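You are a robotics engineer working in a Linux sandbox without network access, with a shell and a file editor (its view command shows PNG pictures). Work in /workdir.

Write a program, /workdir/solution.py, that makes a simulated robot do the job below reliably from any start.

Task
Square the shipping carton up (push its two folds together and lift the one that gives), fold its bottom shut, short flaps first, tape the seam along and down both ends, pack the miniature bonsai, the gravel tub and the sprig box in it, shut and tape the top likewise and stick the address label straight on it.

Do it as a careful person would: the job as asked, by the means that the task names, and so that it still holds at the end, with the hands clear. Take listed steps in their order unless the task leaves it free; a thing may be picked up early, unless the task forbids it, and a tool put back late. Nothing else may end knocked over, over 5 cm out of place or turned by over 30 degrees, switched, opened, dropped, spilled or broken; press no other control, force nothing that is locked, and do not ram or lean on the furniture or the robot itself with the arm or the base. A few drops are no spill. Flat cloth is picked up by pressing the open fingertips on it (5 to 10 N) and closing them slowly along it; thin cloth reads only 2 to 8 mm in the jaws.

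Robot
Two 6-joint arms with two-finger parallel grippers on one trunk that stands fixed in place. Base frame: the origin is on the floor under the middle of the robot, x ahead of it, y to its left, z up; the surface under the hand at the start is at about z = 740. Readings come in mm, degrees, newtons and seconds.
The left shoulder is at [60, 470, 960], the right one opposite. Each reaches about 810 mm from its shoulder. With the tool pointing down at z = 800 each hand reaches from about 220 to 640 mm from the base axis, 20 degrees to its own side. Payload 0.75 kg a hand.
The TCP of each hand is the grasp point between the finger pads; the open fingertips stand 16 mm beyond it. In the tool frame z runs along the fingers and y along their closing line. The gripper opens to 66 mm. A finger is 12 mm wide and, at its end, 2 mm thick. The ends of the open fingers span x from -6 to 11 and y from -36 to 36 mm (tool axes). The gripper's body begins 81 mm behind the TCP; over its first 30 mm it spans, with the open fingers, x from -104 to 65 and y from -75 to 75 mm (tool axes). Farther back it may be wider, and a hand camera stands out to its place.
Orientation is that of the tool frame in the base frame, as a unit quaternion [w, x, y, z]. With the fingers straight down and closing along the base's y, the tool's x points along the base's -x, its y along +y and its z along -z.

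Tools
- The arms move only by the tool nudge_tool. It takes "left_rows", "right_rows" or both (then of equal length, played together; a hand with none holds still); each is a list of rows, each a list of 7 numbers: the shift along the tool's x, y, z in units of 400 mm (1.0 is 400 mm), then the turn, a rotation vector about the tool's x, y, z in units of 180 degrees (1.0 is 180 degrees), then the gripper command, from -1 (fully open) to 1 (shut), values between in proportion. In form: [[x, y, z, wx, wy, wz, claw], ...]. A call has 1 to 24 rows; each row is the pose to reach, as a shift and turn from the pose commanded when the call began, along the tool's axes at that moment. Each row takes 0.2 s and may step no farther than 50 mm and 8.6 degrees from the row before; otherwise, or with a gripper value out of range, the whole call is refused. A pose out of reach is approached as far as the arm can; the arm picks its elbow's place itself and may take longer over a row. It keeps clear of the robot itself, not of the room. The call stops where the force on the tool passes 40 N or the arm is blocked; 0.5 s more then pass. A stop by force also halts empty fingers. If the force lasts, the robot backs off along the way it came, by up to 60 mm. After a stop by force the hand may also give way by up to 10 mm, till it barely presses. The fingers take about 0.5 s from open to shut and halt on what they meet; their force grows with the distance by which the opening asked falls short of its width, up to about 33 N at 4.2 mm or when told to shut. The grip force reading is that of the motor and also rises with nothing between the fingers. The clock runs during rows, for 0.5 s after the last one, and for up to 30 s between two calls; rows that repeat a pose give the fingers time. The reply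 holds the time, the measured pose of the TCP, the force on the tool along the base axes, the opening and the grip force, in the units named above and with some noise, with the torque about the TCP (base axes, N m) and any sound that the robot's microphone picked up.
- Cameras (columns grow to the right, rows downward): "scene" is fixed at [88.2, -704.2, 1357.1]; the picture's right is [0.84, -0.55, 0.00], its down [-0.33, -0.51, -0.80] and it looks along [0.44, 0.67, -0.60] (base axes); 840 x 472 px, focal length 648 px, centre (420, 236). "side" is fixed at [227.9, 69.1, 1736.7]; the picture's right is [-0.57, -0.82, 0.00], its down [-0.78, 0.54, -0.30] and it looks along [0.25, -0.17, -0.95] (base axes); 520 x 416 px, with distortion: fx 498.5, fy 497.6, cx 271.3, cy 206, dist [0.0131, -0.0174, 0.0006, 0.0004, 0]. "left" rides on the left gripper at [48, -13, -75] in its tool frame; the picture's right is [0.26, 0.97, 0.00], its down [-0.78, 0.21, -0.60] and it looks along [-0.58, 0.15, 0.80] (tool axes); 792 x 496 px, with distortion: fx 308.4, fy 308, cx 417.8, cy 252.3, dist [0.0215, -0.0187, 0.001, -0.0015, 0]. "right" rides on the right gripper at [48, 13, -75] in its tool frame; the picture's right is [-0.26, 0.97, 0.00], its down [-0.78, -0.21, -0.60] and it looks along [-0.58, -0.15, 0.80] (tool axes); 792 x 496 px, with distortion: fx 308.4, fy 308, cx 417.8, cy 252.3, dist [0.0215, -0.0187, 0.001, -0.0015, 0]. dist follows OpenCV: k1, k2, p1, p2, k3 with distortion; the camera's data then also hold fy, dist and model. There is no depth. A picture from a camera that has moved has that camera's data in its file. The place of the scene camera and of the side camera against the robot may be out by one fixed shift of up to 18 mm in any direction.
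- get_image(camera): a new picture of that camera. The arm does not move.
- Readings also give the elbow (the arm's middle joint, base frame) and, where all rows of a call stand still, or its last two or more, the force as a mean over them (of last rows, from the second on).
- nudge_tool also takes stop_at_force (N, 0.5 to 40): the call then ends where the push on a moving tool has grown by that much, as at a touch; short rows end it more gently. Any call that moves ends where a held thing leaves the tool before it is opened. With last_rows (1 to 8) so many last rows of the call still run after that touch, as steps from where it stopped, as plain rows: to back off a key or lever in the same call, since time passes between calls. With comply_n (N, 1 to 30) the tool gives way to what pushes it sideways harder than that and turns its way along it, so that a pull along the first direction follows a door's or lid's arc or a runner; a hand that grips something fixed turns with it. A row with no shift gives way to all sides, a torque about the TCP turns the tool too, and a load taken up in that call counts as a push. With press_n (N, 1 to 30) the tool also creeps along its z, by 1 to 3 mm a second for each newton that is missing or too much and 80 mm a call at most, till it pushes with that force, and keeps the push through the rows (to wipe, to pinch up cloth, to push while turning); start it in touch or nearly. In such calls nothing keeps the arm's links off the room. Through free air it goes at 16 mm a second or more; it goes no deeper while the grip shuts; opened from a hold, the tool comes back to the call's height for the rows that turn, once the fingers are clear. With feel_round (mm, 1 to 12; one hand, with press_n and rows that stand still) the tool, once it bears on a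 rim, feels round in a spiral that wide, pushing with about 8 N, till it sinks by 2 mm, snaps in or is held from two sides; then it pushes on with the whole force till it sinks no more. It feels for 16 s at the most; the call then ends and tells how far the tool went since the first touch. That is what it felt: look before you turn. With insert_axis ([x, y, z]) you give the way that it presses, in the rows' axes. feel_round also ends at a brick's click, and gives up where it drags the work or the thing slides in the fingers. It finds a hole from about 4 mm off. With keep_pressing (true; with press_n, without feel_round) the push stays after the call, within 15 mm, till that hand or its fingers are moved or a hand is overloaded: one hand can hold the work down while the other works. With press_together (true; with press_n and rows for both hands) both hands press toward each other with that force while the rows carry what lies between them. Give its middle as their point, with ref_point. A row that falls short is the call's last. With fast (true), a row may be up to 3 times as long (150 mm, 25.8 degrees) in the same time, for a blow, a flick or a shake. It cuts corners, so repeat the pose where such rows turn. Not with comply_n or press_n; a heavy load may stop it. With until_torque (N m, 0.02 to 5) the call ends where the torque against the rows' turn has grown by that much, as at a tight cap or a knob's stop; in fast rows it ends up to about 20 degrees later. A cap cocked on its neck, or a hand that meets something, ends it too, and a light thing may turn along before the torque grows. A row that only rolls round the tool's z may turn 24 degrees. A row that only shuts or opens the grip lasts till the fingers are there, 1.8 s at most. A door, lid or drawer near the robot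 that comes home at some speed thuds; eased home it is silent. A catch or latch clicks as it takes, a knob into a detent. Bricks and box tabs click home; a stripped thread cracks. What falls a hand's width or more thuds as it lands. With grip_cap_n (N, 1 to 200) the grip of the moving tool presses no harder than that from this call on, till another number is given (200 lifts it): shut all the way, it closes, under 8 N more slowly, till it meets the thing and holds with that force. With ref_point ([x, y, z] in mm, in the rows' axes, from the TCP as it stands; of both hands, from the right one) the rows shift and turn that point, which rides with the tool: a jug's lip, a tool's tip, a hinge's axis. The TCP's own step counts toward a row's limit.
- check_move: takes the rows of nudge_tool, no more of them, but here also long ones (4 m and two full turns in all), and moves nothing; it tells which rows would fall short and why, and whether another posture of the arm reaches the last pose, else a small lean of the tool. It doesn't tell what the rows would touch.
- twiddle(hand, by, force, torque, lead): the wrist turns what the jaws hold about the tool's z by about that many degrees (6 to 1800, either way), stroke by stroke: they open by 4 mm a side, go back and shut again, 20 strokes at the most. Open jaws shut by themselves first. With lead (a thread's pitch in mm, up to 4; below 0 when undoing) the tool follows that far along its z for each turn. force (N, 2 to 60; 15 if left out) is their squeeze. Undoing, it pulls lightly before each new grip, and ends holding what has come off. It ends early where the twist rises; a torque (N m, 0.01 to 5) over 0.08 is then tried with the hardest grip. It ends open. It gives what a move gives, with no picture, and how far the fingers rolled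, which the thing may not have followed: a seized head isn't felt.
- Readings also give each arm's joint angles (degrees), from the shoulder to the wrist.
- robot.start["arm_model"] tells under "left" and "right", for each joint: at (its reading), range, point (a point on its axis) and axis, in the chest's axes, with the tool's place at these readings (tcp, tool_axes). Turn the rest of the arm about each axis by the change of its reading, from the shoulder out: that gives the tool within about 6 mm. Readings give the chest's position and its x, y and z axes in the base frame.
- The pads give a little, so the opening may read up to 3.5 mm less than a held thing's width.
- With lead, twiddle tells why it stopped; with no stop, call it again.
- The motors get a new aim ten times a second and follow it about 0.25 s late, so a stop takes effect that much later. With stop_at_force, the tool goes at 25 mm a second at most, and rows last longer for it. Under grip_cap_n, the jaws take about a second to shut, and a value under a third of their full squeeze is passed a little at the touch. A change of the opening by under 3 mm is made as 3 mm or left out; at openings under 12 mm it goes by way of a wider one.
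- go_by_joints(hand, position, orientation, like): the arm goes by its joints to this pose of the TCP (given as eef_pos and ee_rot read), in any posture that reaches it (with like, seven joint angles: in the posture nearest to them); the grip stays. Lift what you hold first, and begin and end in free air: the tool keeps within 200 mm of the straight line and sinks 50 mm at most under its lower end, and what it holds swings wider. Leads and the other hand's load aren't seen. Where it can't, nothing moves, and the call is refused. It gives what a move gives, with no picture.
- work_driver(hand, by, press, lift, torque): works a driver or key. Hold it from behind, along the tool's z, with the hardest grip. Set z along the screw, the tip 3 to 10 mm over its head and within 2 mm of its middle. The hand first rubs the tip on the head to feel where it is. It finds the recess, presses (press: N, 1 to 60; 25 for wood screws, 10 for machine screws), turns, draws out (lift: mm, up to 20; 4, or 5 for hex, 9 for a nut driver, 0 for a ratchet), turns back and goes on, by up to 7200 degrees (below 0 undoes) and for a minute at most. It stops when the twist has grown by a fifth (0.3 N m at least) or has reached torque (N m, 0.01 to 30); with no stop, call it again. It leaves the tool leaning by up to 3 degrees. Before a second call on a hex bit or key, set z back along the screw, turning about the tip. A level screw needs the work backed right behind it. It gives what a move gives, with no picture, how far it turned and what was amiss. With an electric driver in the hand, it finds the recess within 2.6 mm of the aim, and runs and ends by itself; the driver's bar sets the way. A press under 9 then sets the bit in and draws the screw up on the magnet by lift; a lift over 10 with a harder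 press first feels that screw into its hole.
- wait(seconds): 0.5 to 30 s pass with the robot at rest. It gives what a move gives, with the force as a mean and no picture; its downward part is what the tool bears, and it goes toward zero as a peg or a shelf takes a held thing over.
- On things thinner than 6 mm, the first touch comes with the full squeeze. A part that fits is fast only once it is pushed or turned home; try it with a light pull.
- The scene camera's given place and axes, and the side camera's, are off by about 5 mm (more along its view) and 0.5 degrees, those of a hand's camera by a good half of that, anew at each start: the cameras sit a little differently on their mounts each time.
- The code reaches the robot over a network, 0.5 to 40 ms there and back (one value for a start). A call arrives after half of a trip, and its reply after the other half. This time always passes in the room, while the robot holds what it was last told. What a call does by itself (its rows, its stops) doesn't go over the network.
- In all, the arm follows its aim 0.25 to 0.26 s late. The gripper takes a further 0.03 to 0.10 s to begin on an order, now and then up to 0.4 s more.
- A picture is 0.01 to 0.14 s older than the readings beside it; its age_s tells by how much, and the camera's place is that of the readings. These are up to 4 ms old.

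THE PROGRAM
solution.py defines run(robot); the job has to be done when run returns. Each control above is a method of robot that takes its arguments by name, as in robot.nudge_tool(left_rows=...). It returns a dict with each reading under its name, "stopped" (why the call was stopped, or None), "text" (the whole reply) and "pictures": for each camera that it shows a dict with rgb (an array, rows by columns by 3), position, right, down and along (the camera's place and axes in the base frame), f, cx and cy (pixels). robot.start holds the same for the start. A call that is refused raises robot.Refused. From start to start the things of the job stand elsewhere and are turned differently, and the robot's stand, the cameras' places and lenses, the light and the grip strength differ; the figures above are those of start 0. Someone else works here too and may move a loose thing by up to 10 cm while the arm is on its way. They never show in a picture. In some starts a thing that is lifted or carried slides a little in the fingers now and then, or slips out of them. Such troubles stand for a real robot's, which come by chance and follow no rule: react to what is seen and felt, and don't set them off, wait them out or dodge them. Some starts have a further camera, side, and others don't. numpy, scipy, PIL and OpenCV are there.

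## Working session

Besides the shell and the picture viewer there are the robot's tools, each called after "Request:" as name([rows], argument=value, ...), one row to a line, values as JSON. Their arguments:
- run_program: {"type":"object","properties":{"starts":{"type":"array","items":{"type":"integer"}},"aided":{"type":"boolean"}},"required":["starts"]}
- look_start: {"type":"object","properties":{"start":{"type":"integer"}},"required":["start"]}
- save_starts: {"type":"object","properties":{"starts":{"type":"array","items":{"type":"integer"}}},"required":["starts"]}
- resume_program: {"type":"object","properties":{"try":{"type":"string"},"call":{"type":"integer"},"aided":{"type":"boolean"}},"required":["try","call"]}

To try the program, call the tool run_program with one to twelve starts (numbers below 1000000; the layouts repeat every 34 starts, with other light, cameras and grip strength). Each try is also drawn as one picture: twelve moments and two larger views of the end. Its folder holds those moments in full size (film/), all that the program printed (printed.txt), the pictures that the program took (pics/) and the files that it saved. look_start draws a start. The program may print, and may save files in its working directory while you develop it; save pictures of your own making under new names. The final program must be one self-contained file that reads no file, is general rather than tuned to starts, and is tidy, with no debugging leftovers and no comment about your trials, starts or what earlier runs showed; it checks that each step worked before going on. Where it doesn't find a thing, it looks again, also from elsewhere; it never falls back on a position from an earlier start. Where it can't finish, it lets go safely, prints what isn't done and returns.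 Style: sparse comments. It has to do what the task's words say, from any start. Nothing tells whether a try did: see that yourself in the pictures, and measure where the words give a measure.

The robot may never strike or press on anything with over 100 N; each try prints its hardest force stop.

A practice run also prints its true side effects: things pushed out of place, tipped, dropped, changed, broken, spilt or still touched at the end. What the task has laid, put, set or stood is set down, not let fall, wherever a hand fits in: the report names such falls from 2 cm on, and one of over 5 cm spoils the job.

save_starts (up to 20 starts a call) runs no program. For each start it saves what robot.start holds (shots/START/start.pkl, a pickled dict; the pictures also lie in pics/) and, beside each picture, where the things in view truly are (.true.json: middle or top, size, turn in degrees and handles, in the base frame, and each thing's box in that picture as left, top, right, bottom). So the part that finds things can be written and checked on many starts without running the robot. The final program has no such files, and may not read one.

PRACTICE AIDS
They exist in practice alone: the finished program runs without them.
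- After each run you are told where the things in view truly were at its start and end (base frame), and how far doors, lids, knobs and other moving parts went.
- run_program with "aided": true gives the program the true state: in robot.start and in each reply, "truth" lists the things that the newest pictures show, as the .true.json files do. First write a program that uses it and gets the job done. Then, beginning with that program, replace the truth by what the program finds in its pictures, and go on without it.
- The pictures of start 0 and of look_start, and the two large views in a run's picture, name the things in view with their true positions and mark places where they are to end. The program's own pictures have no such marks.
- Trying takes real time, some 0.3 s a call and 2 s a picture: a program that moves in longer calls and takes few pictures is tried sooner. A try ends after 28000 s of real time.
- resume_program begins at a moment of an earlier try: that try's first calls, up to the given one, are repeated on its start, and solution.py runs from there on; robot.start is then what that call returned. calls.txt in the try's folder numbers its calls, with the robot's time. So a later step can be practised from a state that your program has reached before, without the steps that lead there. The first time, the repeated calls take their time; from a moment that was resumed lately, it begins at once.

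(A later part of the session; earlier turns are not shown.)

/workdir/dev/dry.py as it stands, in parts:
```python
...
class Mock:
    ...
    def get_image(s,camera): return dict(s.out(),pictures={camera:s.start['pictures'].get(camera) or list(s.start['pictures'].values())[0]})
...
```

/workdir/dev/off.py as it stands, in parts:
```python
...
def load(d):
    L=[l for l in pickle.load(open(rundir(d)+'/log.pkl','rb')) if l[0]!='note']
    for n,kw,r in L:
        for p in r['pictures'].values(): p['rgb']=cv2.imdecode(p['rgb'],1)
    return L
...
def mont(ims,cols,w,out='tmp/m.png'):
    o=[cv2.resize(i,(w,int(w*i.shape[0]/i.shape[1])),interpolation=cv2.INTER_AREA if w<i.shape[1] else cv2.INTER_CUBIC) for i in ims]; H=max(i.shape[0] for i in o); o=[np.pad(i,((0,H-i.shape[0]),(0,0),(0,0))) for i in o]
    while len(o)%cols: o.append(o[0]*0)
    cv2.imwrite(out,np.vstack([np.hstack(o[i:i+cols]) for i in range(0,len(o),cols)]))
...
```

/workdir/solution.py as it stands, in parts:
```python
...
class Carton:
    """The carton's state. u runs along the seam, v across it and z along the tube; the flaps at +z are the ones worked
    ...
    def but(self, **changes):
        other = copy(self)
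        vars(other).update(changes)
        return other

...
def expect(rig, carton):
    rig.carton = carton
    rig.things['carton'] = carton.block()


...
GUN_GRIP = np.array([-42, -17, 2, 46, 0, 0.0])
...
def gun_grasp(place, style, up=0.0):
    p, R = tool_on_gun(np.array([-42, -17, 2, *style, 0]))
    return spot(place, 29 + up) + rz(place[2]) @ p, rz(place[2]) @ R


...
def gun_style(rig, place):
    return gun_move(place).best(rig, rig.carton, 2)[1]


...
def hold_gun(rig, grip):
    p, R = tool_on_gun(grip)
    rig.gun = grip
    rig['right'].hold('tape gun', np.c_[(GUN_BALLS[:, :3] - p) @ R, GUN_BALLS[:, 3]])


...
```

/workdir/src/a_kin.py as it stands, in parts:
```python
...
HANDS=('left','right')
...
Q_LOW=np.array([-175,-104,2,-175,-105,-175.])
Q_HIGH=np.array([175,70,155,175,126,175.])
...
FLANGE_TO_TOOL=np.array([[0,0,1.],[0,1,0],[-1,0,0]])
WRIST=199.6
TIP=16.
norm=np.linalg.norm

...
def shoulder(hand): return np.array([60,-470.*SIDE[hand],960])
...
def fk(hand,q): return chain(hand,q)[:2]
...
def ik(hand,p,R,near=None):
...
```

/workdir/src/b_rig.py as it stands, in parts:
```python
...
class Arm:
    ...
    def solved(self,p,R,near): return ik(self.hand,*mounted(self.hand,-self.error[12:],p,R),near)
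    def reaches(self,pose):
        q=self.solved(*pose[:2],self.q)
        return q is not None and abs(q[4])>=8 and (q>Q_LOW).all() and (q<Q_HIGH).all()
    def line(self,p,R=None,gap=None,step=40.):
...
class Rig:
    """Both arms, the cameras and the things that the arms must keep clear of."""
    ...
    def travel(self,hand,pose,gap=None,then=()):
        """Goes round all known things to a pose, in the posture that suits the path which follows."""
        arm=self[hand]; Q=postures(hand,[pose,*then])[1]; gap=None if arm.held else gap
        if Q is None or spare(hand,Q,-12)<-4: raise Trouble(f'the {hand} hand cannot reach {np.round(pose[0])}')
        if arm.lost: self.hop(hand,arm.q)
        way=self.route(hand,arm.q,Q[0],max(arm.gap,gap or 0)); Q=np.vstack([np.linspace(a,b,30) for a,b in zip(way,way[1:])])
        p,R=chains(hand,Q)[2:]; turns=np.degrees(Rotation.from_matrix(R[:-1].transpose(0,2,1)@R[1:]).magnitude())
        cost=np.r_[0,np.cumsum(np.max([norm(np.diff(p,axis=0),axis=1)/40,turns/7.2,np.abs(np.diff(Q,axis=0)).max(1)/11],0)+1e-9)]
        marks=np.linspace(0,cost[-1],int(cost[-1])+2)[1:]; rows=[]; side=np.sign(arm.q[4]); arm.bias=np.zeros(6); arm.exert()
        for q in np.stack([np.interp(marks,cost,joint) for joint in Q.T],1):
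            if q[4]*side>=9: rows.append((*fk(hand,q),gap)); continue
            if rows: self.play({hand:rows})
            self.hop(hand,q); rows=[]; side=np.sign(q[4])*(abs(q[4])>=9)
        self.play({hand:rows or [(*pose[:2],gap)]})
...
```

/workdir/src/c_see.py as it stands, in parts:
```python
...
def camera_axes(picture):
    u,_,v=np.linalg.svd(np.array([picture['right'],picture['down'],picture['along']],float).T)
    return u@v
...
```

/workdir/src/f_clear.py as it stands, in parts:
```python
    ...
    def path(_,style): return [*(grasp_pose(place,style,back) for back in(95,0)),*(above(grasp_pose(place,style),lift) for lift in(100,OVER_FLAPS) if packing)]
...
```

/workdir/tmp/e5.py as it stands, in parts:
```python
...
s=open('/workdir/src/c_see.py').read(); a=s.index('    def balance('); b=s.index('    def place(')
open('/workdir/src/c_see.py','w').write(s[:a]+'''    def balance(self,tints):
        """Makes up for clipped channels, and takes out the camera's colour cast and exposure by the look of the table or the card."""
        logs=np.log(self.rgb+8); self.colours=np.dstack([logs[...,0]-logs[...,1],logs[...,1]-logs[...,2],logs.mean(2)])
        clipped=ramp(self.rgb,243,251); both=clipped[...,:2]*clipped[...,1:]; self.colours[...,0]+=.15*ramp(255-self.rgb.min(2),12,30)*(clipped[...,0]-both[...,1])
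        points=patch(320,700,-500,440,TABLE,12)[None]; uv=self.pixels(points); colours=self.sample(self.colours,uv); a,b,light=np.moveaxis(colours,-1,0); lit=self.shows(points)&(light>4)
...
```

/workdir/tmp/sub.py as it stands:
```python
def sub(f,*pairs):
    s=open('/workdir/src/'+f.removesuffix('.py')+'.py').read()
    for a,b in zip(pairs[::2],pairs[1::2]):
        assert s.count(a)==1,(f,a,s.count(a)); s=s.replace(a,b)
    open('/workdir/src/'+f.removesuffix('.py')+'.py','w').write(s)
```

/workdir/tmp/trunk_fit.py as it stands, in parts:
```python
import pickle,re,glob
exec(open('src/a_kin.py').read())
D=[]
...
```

View /workdir/runs/141_start286/film.png

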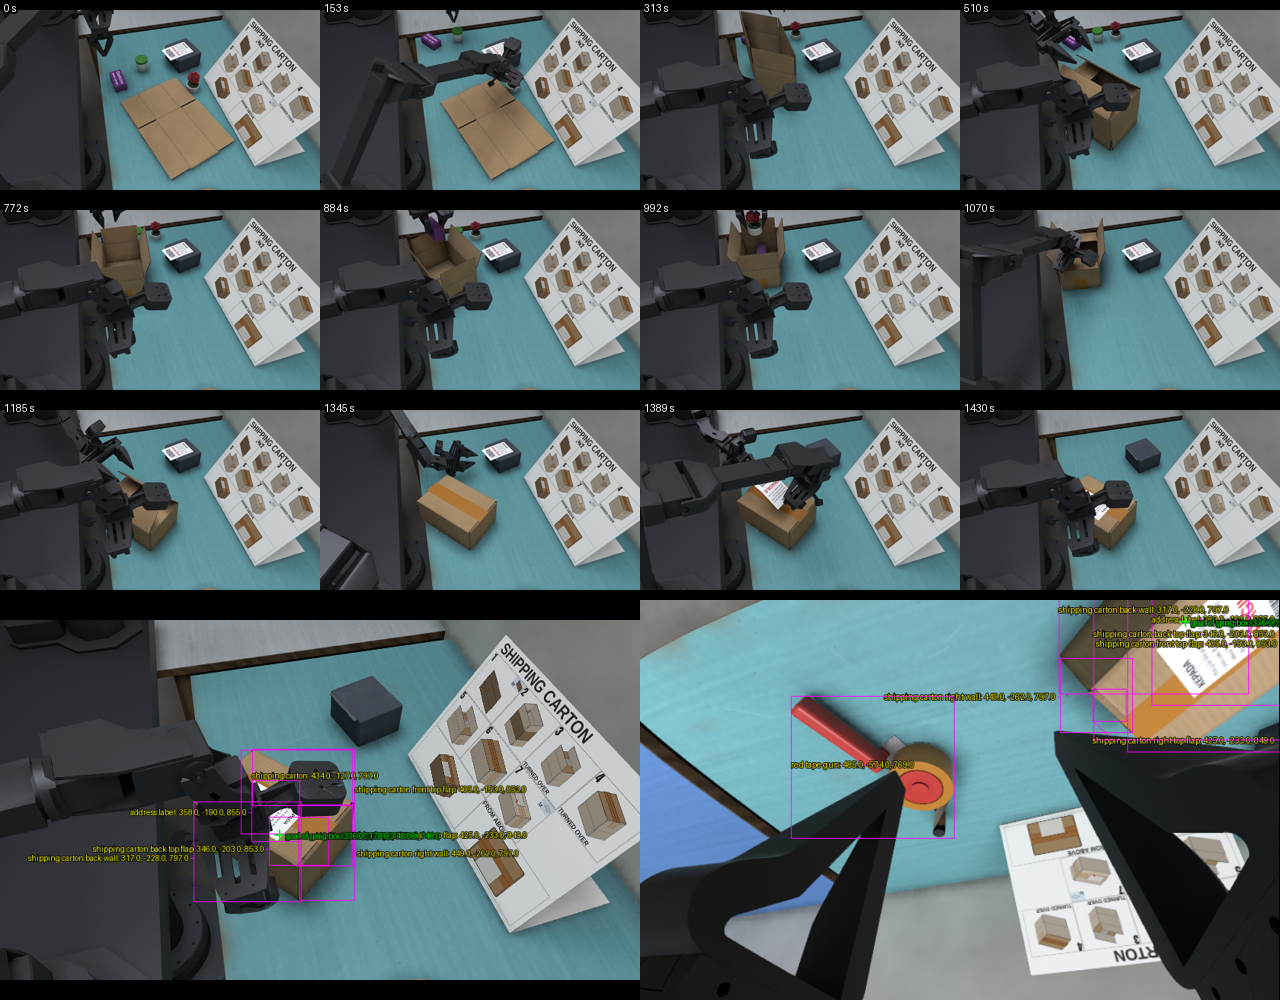

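```bash
cd /workdir; ls runs/141_start286/film; awk '$2>855 && $2<1000' runs/141_start286/calls.txt | tr '\n' ';' | sed 's/ s nudge_tool/n/g; s/ s get_image/I/g' | cut -c1-1500; echo; ls runs/141_start286/pics | grep png | awk -F_ '$1>700 && $1<860' | tr '\n' ' '; python3 - <<'E'
import sys,json; sys.path.insert(0,'/workdir/dev')
from off import *
for k in(521,524,529,535,543,551):
    c=json.load(open(f'/workdir/runs/141_start283/pics/{k}_right.json')); A=camera_axes(c)
    L=camera_axes(dict(right=[-.26,.97,0],down=[-.78,-.21,-.6],along=[-.58,-.15,.8])); R=A@L.T; p=np.array(c['position'])-R@[48,13,-75]
    q=ik('right',p,R); print(k,np.round(p),None if q is None else np.round(q),norm(p-R[:,2]*WRIST-shoulder('right')))
E
```

```text
00_0s.png
01_153s.png
02_313s.png
03_510s.png
04_772s.png
05_884s.png
06_992s.png
07_1070s.png
08_1185s.png
09_1345s.png
10_1389s.png
11_1430s.png
669 856.0n;670 857.6n;671 857.6I;672 857.6I;673 857.7I;674 862.4n;675 863.2 s go_by_joints;676 864.0 s go_by_joints;677 864.8 s go_by_joints;678 865.6 s go_by_joints;679 866.4 s go_by_joints;680 867.2 s go_by_joints;681 870.4n;682 870.4I;683 870.4I;684 871.3n;685 872.6n;686 874.3n;687 877.0n;688 880.4n;689 883.5n;690 884.2n;691 884.2I;692 884.3I;693 884.4I;694 885.3n;695 886.6n;696 887.4n;697 890.1n;698 890.8n;699 891.5n;700 892.9n;701 893.6n;702 895.1n;703 896.5n;704 896.5I;705 899.2n;706 899.2I;707 899.3I;708 900.1n;709 901.4n;710 902.2n;711 902.9n;712 904.6n;713 907.4n;714 911.7n;715 912.4n;716 912.4I;717 912.5I;718 912.6I;719 913.6n;720 915.1n;721 915.8n;722 918.5n;723 919.2n;724 920.0n;725 920.7n;726 921.4n;727 922.2n;728 922.9n;729 924.2n;730 925.0n;731 926.5n;732 927.8n;733 927.8I;734 929.2n;735 929.3I;736 945.1n;737 945.9 s go_by_joints;738 946.7 s go_by_joints;739 947.6 s go_by_joints;740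 948.4 s go_by_joints;741 949.2 s go_by_joints;742 951.1n;743 951.2I;744 951.2I;745 951.3I;746 952.3n;747 953.6n;748 954.3n;749 955.0n;750 955.9n;751 956.7n;752 958.1n;753 960.6n;754 961.4n;755 962.1n;756 962.8n;757 963.5n;758 964.8n;759 966.4n;760 966.4I;761 966.4I;762 966.5I;763 970.6n;764 971.4 s go_by_joints;765 972.2 s go_by_joints;766 973.0 s go_by_joints;767 973.9 s go_by_joints;768 976.0n;769 976.0I;770 980.8n;771 980.8I;772 980.9I;773 981.8n;774 983.1n;775 983.9n;776 985.6n;777 988.3n;778 988.3I;779 991.9n;780 991.9I;781 992.0I;782 992.0I;783 995.3n;784 995.3I;785 996.3n;786

704_scene.png 705_left.png 706_right.png 715_left.png 716_scene.png 724_scene.png 725_left.png 726_right.png 737_left.png 739_left.png 740_scene.png 749_scene.png 750_left.png 751_right.png 766_left.png 768_left.png 776_scene.png 777_left.png 778_right.png 793_scene.png 794_left.png 795_right.png 802_left.png 804_left.png 805_scene.png 811_left.png 813_scene.png 814_left.png 815_right.png 817_right.png 822_left.png 831_left.png 836_scene.png 837_left.png 838_right.png 849_scene.png 850_left.png 851_right.png 855_scene.png 856_left.png 857_right.png 521 [ 239.   35. 1050.] [ 89.  40.  51. -61.  98.  30.] 569.4773319955007
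524 [ 244.   31. 1046.] [ 89.  40.  53. -62.  98.  29.] 566.6158101131184
529 [ 247.   30. 1033.] [ 89.  42.  53. -64. 100.  29.] 566.0894478143731
535 [ 242.   32. 1013.] [ 90.  44.  54. -65. 100.  31.] 564.3112089659159
543 [ 276.  -15. 1059.] [ 82.  23.  71. -50.  85.  37.] 524.4521679381476
551 [ 564. -366. 1221.] None 606.0359619154701
```

```bash
cd /workdir; ls runs/141_start286/pics | grep png | awk -F_ '$1>660 && $1<704' | tr '\n' ' '; python3 - <<'E'
import sys,glob; sys.path.insert(0,'/workdir/dev')
from off import *
d='/workdir/runs/141_start286/pics/'
mont([cv2.imread(glob.glob(d+f'{k}_*.png')[0]) for k in(694,704,705,715,716,724,725,737,739)],3,520)
E
```

```text
661_scene.png 663_left.png 666_right.png 669_left.png 672_right.png 674_left.png 676_left.png 678_left.png 680_left.png 681_scene.png 690_scene.png 691_left.png 692_right.png Traceback (most recent call last):
  File "<stdin>", line 4, in <module>
IndexError: list index out of range
```

View /workdir/tmp/m.png

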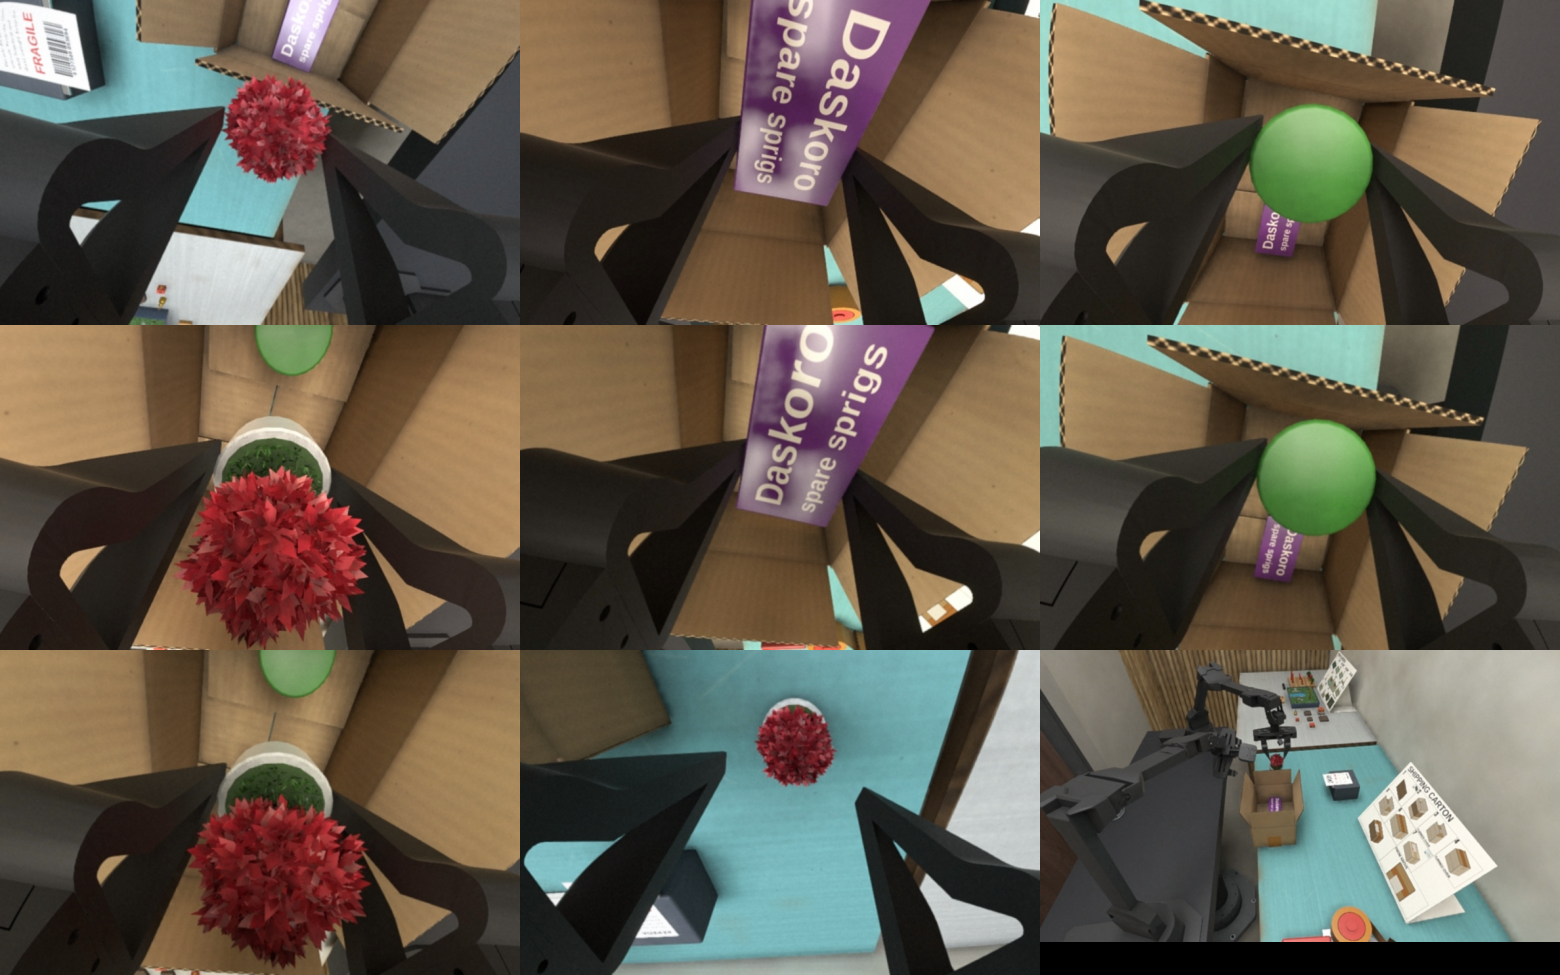

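```bash
cd /workdir; ls runs/141_start286/pics | grep png | awk -F_ '$1>625 && $1<662' | tr '\n' ' '; python3 - <<'E'
import sys,glob; sys.path.insert(0,'/workdir/dev')
from off import *
d='/workdir/runs/141_start286/pics/'
mont([cv2.imread(glob.glob(d+f'{k}_*.png')[0]) for k in(661,680,704,705,715,716,724,725,737)],3,520)
E
```

```text
640_scene.png 641_left.png 642_right.png 644_left.png 646_left.png 647_scene.png 661_scene.png 
```

View /workdir/tmp/m.png

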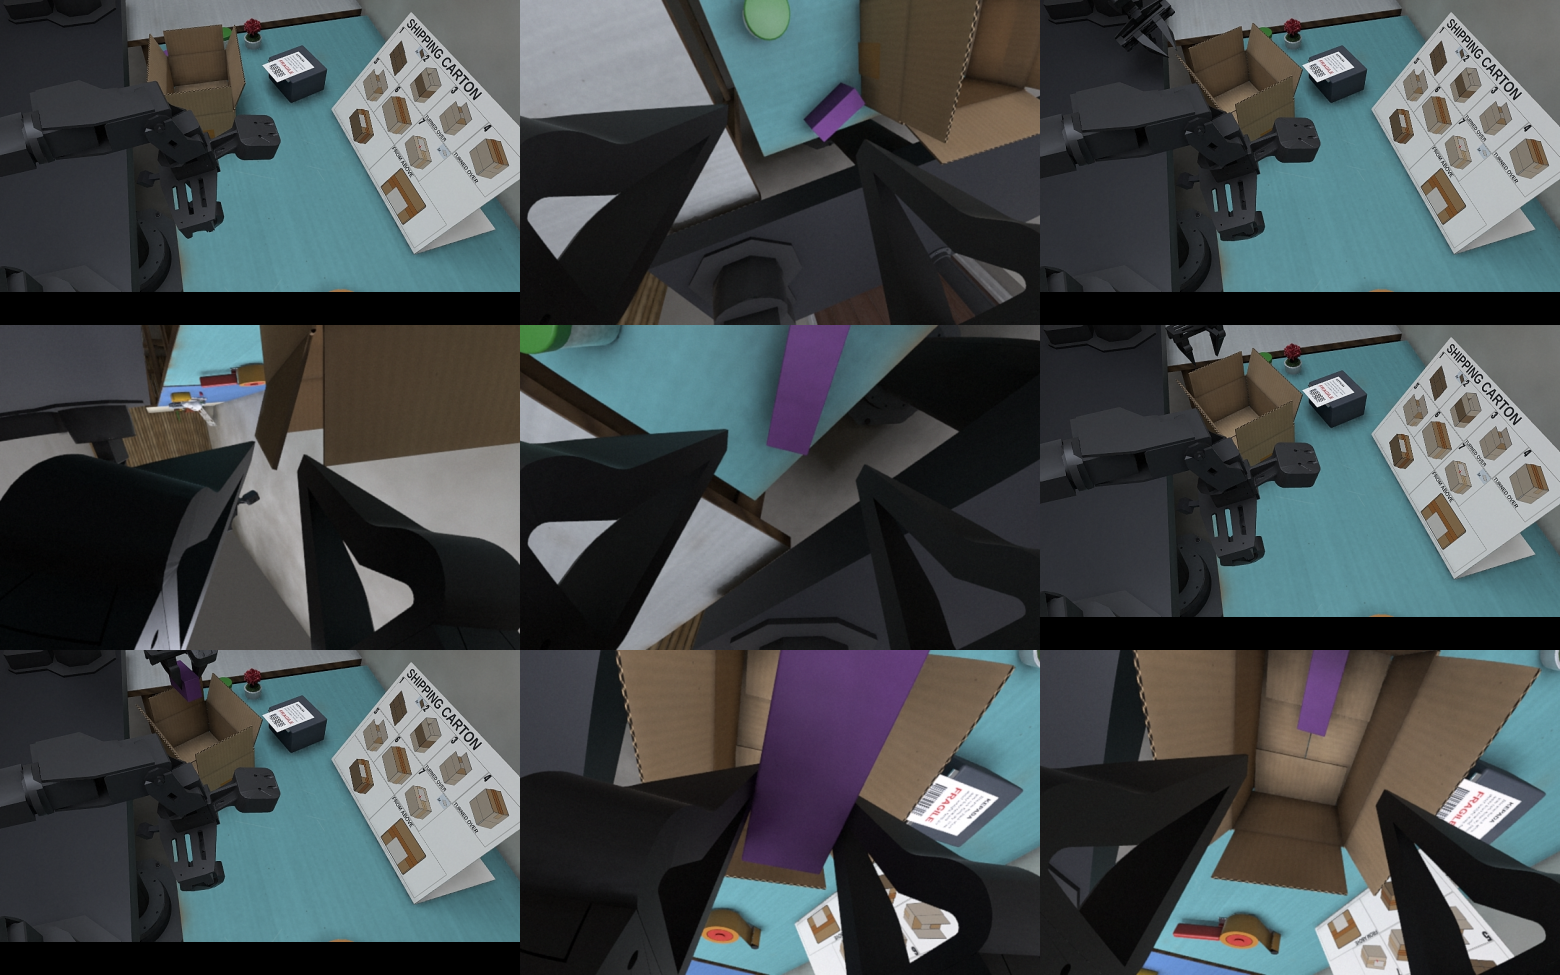

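```bash
cd /workdir/tmp; python3 - <<'E'
from sub import sub
sub('b_rig.py','''        return q is not None and abs(q[4])>=8 and (q>Q_LOW).all() and (q<Q_HIGH).all()''','''        return q is not None and abs(q[4])>=8 and q[2]>min(ELBOW_BENT,self.q[2]-3) and (q>Q_LOW).all() and (q<Q_HIGH).all()''',
'''rows=[]; side=np.sign(arm.q[4]); arm.bias''','''rows=[]; side=np.sign(arm.q[4])*(arm.q[2]>ELBOW_BENT-8); arm.bias''',
'''            if q[4]*side>=9: rows''','''            if arm.solved(*fk(hand,q),q) is None: side=0; continue
            if q[4]*side>=9: rows''')
sub('a_kin.py','WRIST=199.6\n','WRIST=199.6\nELBOW_BENT=30\n')
E
cd ..; grep -n "reaches\|\.toward(\|withdraw(" src/*.py | grep -v "carton.toward" | cut -c1-210; python3 - <<'E'
import sys,glob; sys.path.insert(0,'/workdir/dev')
from off import *
ims=[]
for s in(282,284,285,287,288,289,290,291,292,293):
    f=cv2.imread(f'/workdir/runs/141_start{s}/film.png'); ims.append(f[600:1000,:640]); 
mont(ims,3,520)
E
```

```text
src/b_rig.py:39:    def reaches(self,pose):
src/b_rig.py:46:    def toward(self,p,R=None,step=40.): return list(takewhile(self.reaches,self.line(p,R,step=step))) or[self.aim]
src/b_rig.py:113:    def withdraw(self,step=25.,**shifts):
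src/b_rig.py:116:        self.play({h:self[h].toward(self[h].aim[0]+by,step=step) for h,by in shifts.items()})
src/c_see.py:145:def fit(views,shape,guess,spread,reaches=(24,12,6,4),step=7.):
src/c_see.py:148:    for reach in reaches:
src/c_see.py:223:    def fitted(self,views,reaches,spreads):
src/c_see.py:225:        x,share,doubt=fit(views,lambda x:state(x).parts(),[getattr(self,key) for key in spreads],list(spreads.values()),reaches)
src/d_find.py:3:def calibrate(rig,views,carton,reaches=(70,40,20,10,5,4)):
src/d_find.py:11:    for reach in reaches:
src/f_clear.py:55:    rig.travel(hand,above(pose,110),None,[pose]); set_down(rig,hand,above(pose,hanging(rig,hand))); note(rig,name,rig.places[name]); rig.withdraw(**{hand:-pose[1][:,2]*95})
src/g_flaps.py:56:        rig.play({hand:arc(hand,most[hand]-5,70 if hand=='left' else 94) for hand in hands}); rig.withdraw(left=UP*110-carton.d*20)
src/h_square.py:25:    upright=carton.but(lying=False).toward(goal.but(shear=carton.shear),t); p,R=shear_pose(upright,'left',style,back,.22*(1-t)); M=spin(upright.d*90*(1-t))
src/h_square.py:84:    rig.withdraw(left=UP*120-carton.d*20,right=UP*90+carton.d*40)
src/h_square.py:110:        def sweep(start,end): rig.play({h:[poses(start.toward(end,t))[h] for t in np.linspace(0,1,int(abs(end.shear-start.shear)/5)+2)[1:]] for h in HANDS})
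src/i_tape.py:167:            for key in((u+8*np.sign(u),ON_TOP+50,max(swing,60)),(150,ON_TOP+110,110)): rig.play({'right':right.toward(*gun_pose(carton,rig.gun,*key))})
src/i_tape.py:168:        rig.withdraw(left=UP*70-left.aim[1][:,2]*30); left.hold(None)
src/l_label.py:44:        dab(rig,roll,46); rig.label_laid=True; left.hold(None); rig.withdraw(right=UP*14); dab(rig,roll,5)
src/l_label.py:46:    for u in(-25,-48): rig.withdraw(right=UP*14); dab(rig,roll,u)
src/l_label.py:47:    rig.withdraw(right=UP*90); check_label(rig)
src/y_run.py:12:        rig['right'].hold(None); rig.withdraw(right=UP*60+rig.carton.d*25); rest(rig,'right'); expect(rig,rig.carton.but(right=85)); track(rig)
src/y_run.py:30:            with suppress(Trouble): rig.withdraw(**{hand:shift(arm)})
```

View /workdir/runs/141_start291/film.png

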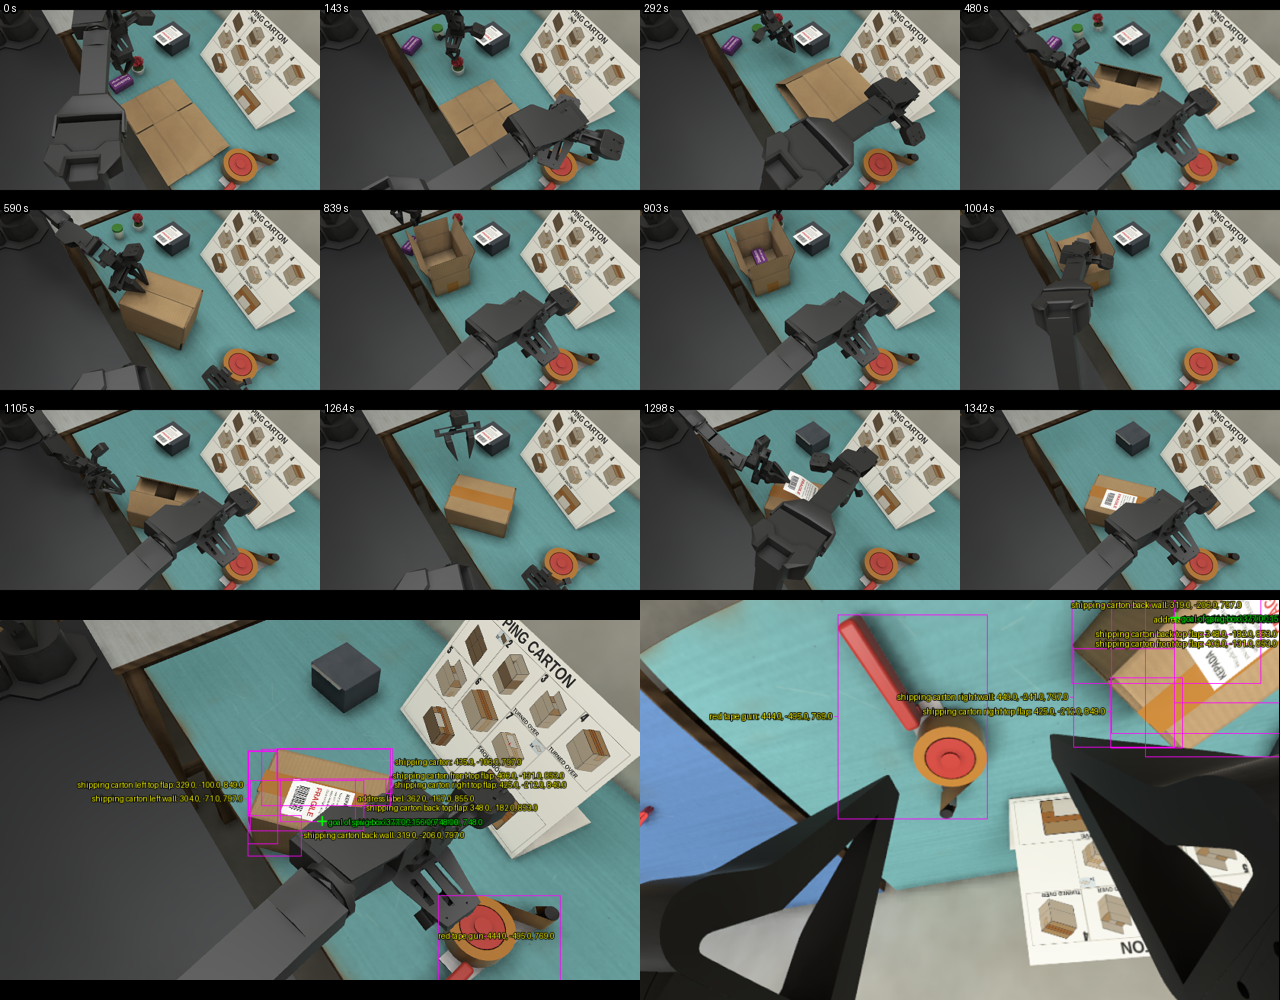

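```bash
cd /workdir/tmp; python3 - <<'E'
from sub import sub
sub('b_rig.py','q[2]>min(ELBOW_BENT,self.q[2]-3)','q[2]>ELBOW_BENT','arm.q[2]>ELBOW_BENT-8','arm.q[2]>ELBOW_BENT')
sub('a_kin.py','ELBOW_BENT=30','ELBOW_BENT=22')
E
cd ..; ./bf tmp/f.py >/dev/null; cat tmp/f.py > solution.py; cat >> solution.py <<'E'

class Probe:
    def __init__(s,r):
        s.r=r; s.Refused=r.Refused; s.start=dict(r.start,pictures={h:r.get_image(camera=h)['pictures'][h] for h in HANDS})
    def __getattr__(s,n):
        def f(**kw):
            r=getattr(s.r,n)(**kw); print(n,len(kw.get('right_rows',[])),r.get('right_joint angles'),r.get('right_eef_pos'),r.get('right_opening'),r.get('stopped')); return r
        return f
def run(robot):
    rig=Rig(Probe(robot)); a=rig['right']; print(a.q); a.error[12:15]=[-3,-1,-2]; a.gap=0; rig['left'].gap=rig['left'].opening
    expect(rig,Carton(410,-175,-47).but(left=90,right=90,front=90,back=90)); hold_gun(rig,GUN_GRIP); a.lost=False
    place=np.array([560,-480,0.]); style=gun_style(rig,place); rig.travel('right',gun_grasp(place,style,150),None,[gun_grasp(place,style)]); print('arrived',a.miss)
E
```

```text
(no output)
```

Request:
resume_program(try="141_start283", call=525, aided=true)

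```text
start 283: the program ran to its end; ended at 652 s after 5 calls; force stops 0; side effects: post gun is still touched; picture: runs/142_start283/film.png
truly, at the start (base frame, mm): shipping carton middle [500.0, -5.0, 742.0], turned -90.0 degrees; miniature bonsai middle [369.0, 172.0, 783.0], turned -42.0 degrees; shipping carton inside top [450.0, -5.0, 818.0], turned -90.0 degrees; gravel tub middle [516.0, 314.0, 771.0], turned -155.0 degrees; sprig box middle [372.0, 273.0, 757.0], turned 162.0 degrees; address label middle [605.0, 270.0, 815.0], turned -90.0 degrees; shipping carton front bottom flap middle [406.0, -5.0, 742.0], turned to 0.0 degrees (shut 90.0, open 0.0); shipping carton left bottom flap middle [410.0, 30.0, 748.0], turned to 0.0 degrees (shut 90.0, open 0.0); shipping carton back bottom flap middle [406.0, -155.0, 751.0], turned to 0.0 degrees (shut 90.0, open 0.0); shipping carton right bottom flap middle [410.0, -190.0, 744.0], turned to -0.0 degrees (shut 90.0, open 0.0); shipping carton left wall middle [500.0, 30.0, 748.0], turned to 2.0 degrees (shut 90.0, open 0.0); shipping carton back wall middle [500.0, -155.0, 751.0], turned to 178.0 degrees (shut 90.0, open 0.0); shipping carton right wall middle [500.0, -190.0, 744.0], turned to 2.0 degrees (shut 90.0, open 0.0); shipping carton left top flap middle [590.0, 30.0, 748.0], turned to 0.0 degrees (shut 90.0, open 0.0); shipping carton front top flap middle [594.0, -5.0, 742.0], turned to 0.0 degrees (shut 90.0, open 0.0); shipping carton back top flap middle [594.0, -155.0, 751.0], turned to 0.0 degrees (shut 90.0, open 0.0)
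truly, at the end (base frame, mm): shipping carton middle [354.0, -228.0, 871.0], turned -47.0 degrees; miniature bonsai middle [407.0, 412.0, 783.0], turned -7.0 degrees; shipping carton inside top [410.0, -175.0, 921.0], turned -47.0 degrees; gravel tub middle [516.0, 314.0, 771.0], turned -155.0 degrees; sprig box middle [367.0, 313.0, 757.0], turned 167.0 degrees; address label middle [605.0, 270.0, 815.0], turned -90.0 degrees; red tape gun middle [563.0, -470.0, 903.0], turned 6.0 degrees; shipping carton right wall middle [487.0, -257.0, 871.0], turned to 89.1 degrees (shut 90.0, open 0.0); shipping carton right bottom flap middle [461.0, -229.0, 923.0], turned to 90.0 degrees (shut 90.0, open 0.0); shipping carton right top flap middle [487.0, -257.0, 782.0], turned to -0.1 degrees (shut 90.0, open 0.0); shipping carton front bottom flap middle [382.0, -202.0, 927.0], turned to 90.2 degrees (shut 90.0, open 0.0); shipping carton front top flap middle [354.0, -227.0, 778.0], turned to 1.3 degrees (shut 90.0, open 0.0); shipping carton back bottom flap middle [439.0, -150.0, 927.0], turned to 90.3 degrees (shut 90.0, open 0.0); shipping carton back wall middle [467.0, -124.0, 871.0], turned to 90.9 degrees (shut 90.0, open 0.0); shipping carton back top flap middle [467.0, -124.0, 778.0], turned to 0.7 degrees (shut 90.0, open 0.0); shipping carton left bottom flap middle [359.0, -123.0, 923.0], turned to 90.0 degrees (shut 90.0, open 0.0)
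truly, parts that move: shipping carton front bottom flap turns from 90 (shut) to 0 (open) degrees: 0 at the start, -3.8 to 90.3 on the way, 90.2 at the end; shipping carton left bottom flap turns from 90 (shut) to 0 (open) degrees: 0 at the start, 0 to 141.3 on the way, 90 at the end; shipping carton back bottom flap turns from 90 (shut) to 0 (open) degrees: 0 at the start, -5.5 to 90.3 on the way, 90.3 at the end; shipping carton right bottom flap turns from 90 (shut) to 0 (open) degrees: -0 at the start, -1 to 141 on the way, 90 at the end; shipping carton left wall turns from 90 (shut) to 0 (open) degrees: 2 at the start, 2 to 132.4 on the way, 89.1 at the end; shipping carton back wall turns from 90 (shut) to 0 (open) degrees: 178 at the start, 47.6 to 178 on the way, 90.9 at the end; shipping carton right wall turns from 90 (shut) to 0 (open) degrees: 2 at the start, 2 to 132.4 on the way, 89.1 at the end; shipping carton left top flap turns from 90 (shut) to 0 (open) degrees: 0 at the start, 0 to 0 on the way, 0 at the end
[-1.05244146e-01  3.40023043e+01  1.34816912e+01  3.33191530e+01
  1.06866000e+02 -1.45189142e+01]
go_by_joints 0 [-1.3, 31.9, 0.0, 28.0, 34.6, 95.3, 6.3] [597.2, -369.4, 1182.7] 21.9 None
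nudge_tool 13 [-5.9, 20.0, 0.0, 74.5, 41.3, 57.4, 72.7] [623.5, -416.0, 1063.5] 21.9 None
nudge_tool 12 [-9.7, 8.0, 0.0, 119.5, 47.3, 21.4, 134.2] [518.8, -494.3, 913.6] 21.9 None
arrived [-2.20229778  1.69650838 -9.40732233]
```

```bash
cd /workdir; ./bf; grep -c "Probe\|DBG" solution.py; diff bak/final_141.py solution.py; cp solution.py bak/final_143.py; cp -r src bak/src_143
```

```text
unused in module BOARD
unused in module TOP
unused in module FLAP
3706 lines 142895 bytes
0
22a23
> ELBOW_BENT = 22
330c331
<         return q is not None and abs(q[4]) >= 8 and (q > Q_LOW).all() and (q < Q_HIGH).all()
---
>         return q is not None and abs(q[4]) >= 8 and q[2] > ELBOW_BENT and (q > Q_LOW).all() and (q < Q_HIGH).all()
582c583
<         side = np.sign(arm.q[4])
---
>         side = np.sign(arm.q[4]) * (arm.q[2] > ELBOW_BENT)
585a587,589
>             if arm.solved(*fk(hand, q), q) is None:
>                 side = 0
>                 continue
```

Request:
run_program(starts=[294,295,296,297,300,301,302,303,304,305,306,307], aided=false)

```text
start 294: the program ran to its end; ended at 1586 s after 1201 calls; force stops 0; side effects: none; picture: runs/143_start294/film.png
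truly, at the start (base frame, mm): shipping carton middle [357.0, -119.0, 742.0], turned -101.0 degrees; miniature bonsai middle [310.0, 230.0, 783.0], turned -176.0 degrees; shipping carton inside top [308.0, -109.0, 818.0], turned -101.0 degrees; gravel tub middle [318.0, 88.0, 771.0], turned -7.0 degrees; sprig box middle [412.0, 191.0, 757.0], turned -7.0 degrees; address label middle [557.0, 115.0, 815.0], turned -105.0 degrees; shipping carton left wall middle [363.0, -84.0, 748.0], turned to 2.0 degrees (shut 90.0, open 0.0); shipping carton left bottom flap middle [275.0, -67.0, 748.0], turned to 0.0 degrees (shut 90.0, open 0.0); shipping carton front bottom flap middle [265.0, -101.0, 742.0], turned to 0.0 degrees (shut 90.0, open 0.0); shipping carton left top flap middle [452.0, -102.0, 748.0], turned to 0.0 degrees (shut 90.0, open 0.0); shipping carton front top flap middle [449.0, -137.0, 742.0], turned to 0.0 degrees (shut 90.0, open 0.0); shipping carton back wall middle [328.0, -266.0, 751.0], turned to 178.0 degrees (shut 90.0, open 0.0); shipping carton back bottom flap middle [236.0, -248.0, 751.0], turned to 0.0 degrees (shut 90.0, open 0.0); shipping carton back top flap middle [420.0, -284.0, 751.0], turned to 0.0 degrees (shut 90.0, open 0.0); label feeder middle [582.0, 108.0, 777.0], turned -105.0 degrees; leaflet middle [720.0, -235.0, 873.0], turned -95.0 degrees
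truly, at the end (base frame, mm): shipping carton middle [435.0, -117.0, 797.0], turned -49.0 degrees; miniature bonsai middle [386.0, -174.0, 788.0], turned -73.0 degrees; shipping carton inside top [377.0, -167.0, 748.0], turned -49.0 degrees; gravel tub middle [431.0, -226.0, 778.0], turned 81.0 degrees; sprig box middle [333.0, -123.0, 765.0], turned -50.0 degrees; address label middle [361.0, -181.0, 855.0], turned -138.0 degrees; shipping carton right top flap middle [426.0, -223.0, 849.0], turned to 90.0 degrees (shut 90.0, open 0.0); shipping carton back top flap middle [349.0, -194.0, 853.0], turned to 90.3 degrees (shut 90.0, open 0.0); shipping carton back wall middle [320.0, -219.0, 797.0], turned to 90.5 degrees (shut 90.0, open 0.0); shipping carton right wall middle [451.0, -252.0, 797.0], turned to 89.5 degrees (shut 90.0, open 0.0); red tape gun middle [404.0, -581.0, 769.0], turned 18.0 degrees; shipping carton front top flap middle [406.0, -142.0, 853.0], turned to 90.2 degrees (shut 90.0, open 0.0); shipping carton left top flap middle [329.0, -112.0, 849.0], turned to 90.0 degrees (shut 90.0, open 0.0); shipping carton back bottom flap middle [349.0, -194.0, 742.0], turned to 90.0 degrees (shut 90.0, open 0.0); shipping carton front bottom flap middle [406.0, -142.0, 742.0], turned to 90.0 degrees (shut 90.0, open 0.0); shipping carton left wall middle [304.0, -84.0, 797.0], turned to 89.5 degrees (shut 90.0, open 0.0)
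truly, parts that move: shipping carton left wall turns from 90 (shut) to 0 (open) degrees: 2 at the start, 2 to 134.9 on the way, 89.5 at the end; shipping carton left bottom flap turns from 90 (shut) to 0 (open) degrees: 0 at the start, -0.2 to 141.3 on the way, 89.7 at the end; shipping carton front bottom flap turns from 90 (shut) to 0 (open) degrees: 0 at the start, -4.5 to 90.1 on the way, 90 at the end; shipping carton left top flap turns from 90 (shut) to 0 (open) degrees: 0 at the start, -3.1 to 141.2 on the way, 90 at the end; shipping carton front top flap turns from 90 (shut) to 0 (open) degrees: 0 at the start, -45.8 to 90.3 on the way, 90.2 at the end; shipping carton back wall turns from 90 (shut) to 0 (open) degrees: 178 at the start, 45.1 to 178 on the way, 90.5 at the end; shipping carton back bottom flap turns from 90 (shut) to 0 (open) degrees: 0 at the start, -4.1 to 90.3 on the way, 90 at the end; shipping carton back top flap turns from 90 (shut) to 0 (open) degrees: 0 at the start, -46.1 to 90.3 on the way, 90.3 at the end
The carton is packed, taped and labelled.

start 295: the program ran to its end; ended at 1348 s after 1068 calls; force stops 0; side effects: none; picture: runs/143_start295/film.png
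truly, at the start (base frame, mm): shipping carton middle [471.0, -132.0, 742.0], turned -77.0 degrees; miniature bonsai middle [326.0, 75.0, 783.0], turned -23.0 degrees; shipping carton inside top [423.0, -143.0, 818.0], turned -77.0 degrees; gravel tub middle [458.0, 290.0, 771.0], turned 137.0 degrees; sprig box middle [354.0, 254.0, 757.0], turned -112.0 degrees; address label middle [598.0, 164.0, 815.0], turned -89.0 degrees; shipping carton left bottom flap middle [376.0, -117.0, 748.0], turned to 0.0 degrees (shut 90.0, open 0.0); shipping carton front bottom flap middle [380.0, -153.0, 742.0], turned to 0.0 degrees (shut 90.0, open 0.0); label feeder middle [624.0, 165.0, 777.0], turned -89.0 degrees; shipping carton left wall middle [463.0, -97.0, 748.0], turned to 2.0 degrees (shut 90.0, open 0.0); shipping carton back bottom flap middle [413.0, -299.0, 751.0], turned to 0.0 degrees (shut 90.0, open 0.0); shipping carton right bottom flap middle [425.0, -332.0, 744.0], turned to -0.0 degrees (shut 90.0, open 0.0); shipping carton back wall middle [505.0, -278.0, 751.0], turned to 178.0 degrees (shut 90.0, open 0.0); shipping carton left top flap middle [551.0, -77.0, 748.0], turned to 0.0 degrees (shut 90.0, open 0.0); shipping carton front top flap middle [563.0, -111.0, 742.0], turned to 0.0 degrees (shut 90.0, open 0.0); shipping carton right wall middle [512.0, -312.0, 744.0], turned to 2.0 degrees (shut 90.0, open 0.0)
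truly, at the end (base frame, mm): miniature bonsai middle [392.0, -179.0, 788.0], turned 177.0 degrees; shipping carton inside top [383.0, -173.0, 748.0], turned -49.0 degrees; gravel tub middle [438.0, -231.0, 778.0], turned -72.0 degrees; sprig box middle [341.0, -125.0, 765.0], turned 128.0 degrees; address label middle [368.0, -185.0, 855.0], turned -139.0 degrees; shipping carton right top flap middle [431.0, -229.0, 849.0], turned to 90.0 degrees (shut 90.0, open 0.0); shipping carton back top flap middle [354.0, -199.0, 853.0], turned to 90.3 degrees (shut 90.0, open 0.0); shipping carton back wall middle [326.0, -224.0, 797.0], turned to 90.5 degrees (shut 90.0, open 0.0); shipping carton right wall middle [457.0, -257.0, 797.0], turned to 89.5 degrees (shut 90.0, open 0.0); red tape gun middle [500.0, -495.0, 769.0], turned -5.0 degrees; shipping carton front top flap middle [412.0, -147.0, 853.0], turned to 90.2 degrees (shut 90.0, open 0.0); shipping carton left top flap middle [335.0, -118.0, 849.0], turned to 90.0 degrees (shut 90.0, open 0.0); shipping carton back bottom flap middle [354.0, -199.0, 742.0], turned to 90.0 degrees (shut 90.0, open 0.0); shipping carton front bottom flap middle [412.0, -147.0, 742.0], turned to 90.0 degrees (shut 90.0, open 0.0); shipping carton left wall middle [309.0, -89.0, 797.0], turned to 89.5 degrees (shut 90.0, open 0.0); shipping carton left bottom flap middle [335.0, -118.0, 745.0], turned to 89.7 degrees (shut 90.0, open 0.0)
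truly, parts that move: shipping carton left bottom flap turns from 90 (shut) to 0 (open) degrees: 0 at the start, 0 to 141.4 on the way, 89.7 at the end; shipping carton front bottom flap turns from 90 (shut) to 0 (open) degrees: 0 at the start, -2.9 to 90.3 on the way, 90 at the end; shipping carton left wall turns from 90 (shut) to 0 (open) degrees: 2 at the start, 2 to 135 on the way, 89.5 at the end; shipping carton back bottom flap turns from 90 (shut) to 0 (open) degrees: 0 at the start, -6.3 to 90.3 on the way, 90 at the end; shipping carton right bottom flap turns from 90 (shut) to 0 (open) degrees: -0 at the start, -2.5 to 140.9 on the way, 89.7 at the end; shipping carton back wall turns from 90 (shut) to 0 (open) degrees: 178 at the start, 45 to 178 on the way, 90.5 at the end; shipping carton left top flap turns from 90 (shut) to 0 (open) degrees: 0 at the start, 0 to 141.3 on the way, 90 at the end; shipping carton front top flap turns from 90 (shut) to 0 (open) degrees: 0 at the start, -45.6 to 90.3 on the way, 90.2 at the end
The carton is packed, taped and labelled.

start 296: the program ran to its end; ended at 1425 s after 1089 calls; force stops 0; side effects: none; picture: runs/143_start296/film.png
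truly, at the start (base frame, mm): shipping carton middle [405.0, -145.0, 742.0], turned -79.0 degrees; miniature bonsai middle [573.0, 261.0, 783.0], turned -52.0 degrees; shipping carton inside top [356.0, -154.0, 818.0], turned -79.0 degrees; gravel tub middle [466.0, 97.0, 771.0], turned -175.0 degrees; sprig box middle [371.0, 109.0, 757.0], turned 163.0 degrees; address label middle [585.0, 114.0, 815.0], turned -114.0 degrees; shipping carton left bottom flap middle [310.0, -127.0, 748.0], turned to 0.0 degrees (shut 90.0, open 0.0); shipping carton left wall middle [399.0, -110.0, 748.0], turned to 2.0 degrees (shut 90.0, open 0.0); shipping carton front bottom flap middle [313.0, -162.0, 742.0], turned to 0.0 degrees (shut 90.0, open 0.0); shipping carton left top flap middle [487.0, -94.0, 748.0], turned to 0.0 degrees (shut 90.0, open 0.0); shipping carton front top flap middle [497.0, -127.0, 742.0], turned to 0.0 degrees (shut 90.0, open 0.0); shipping carton back bottom flap middle [340.0, -309.0, 751.0], turned to 0.0 degrees (shut 90.0, open 0.0); medium roof middle [660.0, 885.0, 749.0], turned -90.0 degrees; shipping carton back wall middle [433.0, -292.0, 751.0], turned to 178.0 degrees (shut 90.0, open 0.0); shipping carton right bottom flap middle [351.0, -343.0, 744.0], turned to -0.0 degrees (shut 90.0, open 0.0); shipping carton right wall middle [439.0, -327.0, 744.0], turned to 2.0 degrees (shut 90.0, open 0.0)
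truly, at the end (base frame, mm): shipping carton middle [435.0, -120.0, 797.0], turned -49.0 degrees; miniature bonsai middle [387.0, -181.0, 788.0], turned 104.0 degrees; shipping carton inside top [377.0, -170.0, 748.0], turned -49.0 degrees; gravel tub middle [430.0, -232.0, 778.0], turned -12.0 degrees; sprig box middle [336.0, -124.0, 765.0], turned 130.0 degrees; address label middle [363.0, -180.0, 855.0], turned -140.0 degrees; shipping carton right top flap middle [425.0, -227.0, 849.0], turned to 90.0 degrees (shut 90.0, open 0.0); shipping carton back top flap middle [349.0, -196.0, 853.0], turned to 90.3 degrees (shut 90.0, open 0.0); shipping carton back wall middle [320.0, -221.0, 797.0], turned to 90.7 degrees (shut 90.0, open 0.0); shipping carton right wall middle [450.0, -256.0, 797.0], turned to 89.3 degrees (shut 90.0, open 0.0); shipping carton front top flap middle [406.0, -145.0, 853.0], turned to 90.3 degrees (shut 90.0, open 0.0); red tape gun middle [512.0, -488.0, 769.0], turned -2.0 degrees; shipping carton left top flap middle [330.0, -115.0, 849.0], turned to 90.0 degrees (shut 90.0, open 0.0); shipping carton back bottom flap middle [349.0, -196.0, 742.0], turned to 90.0 degrees (shut 90.0, open 0.0); shipping carton front bottom flap middle [406.0, -145.0, 742.0], turned to 90.0 degrees (shut 90.0, open 0.0); shipping carton left wall middle [304.0, -86.0, 797.0], turned to 89.3 degrees (shut 90.0, open 0.0)
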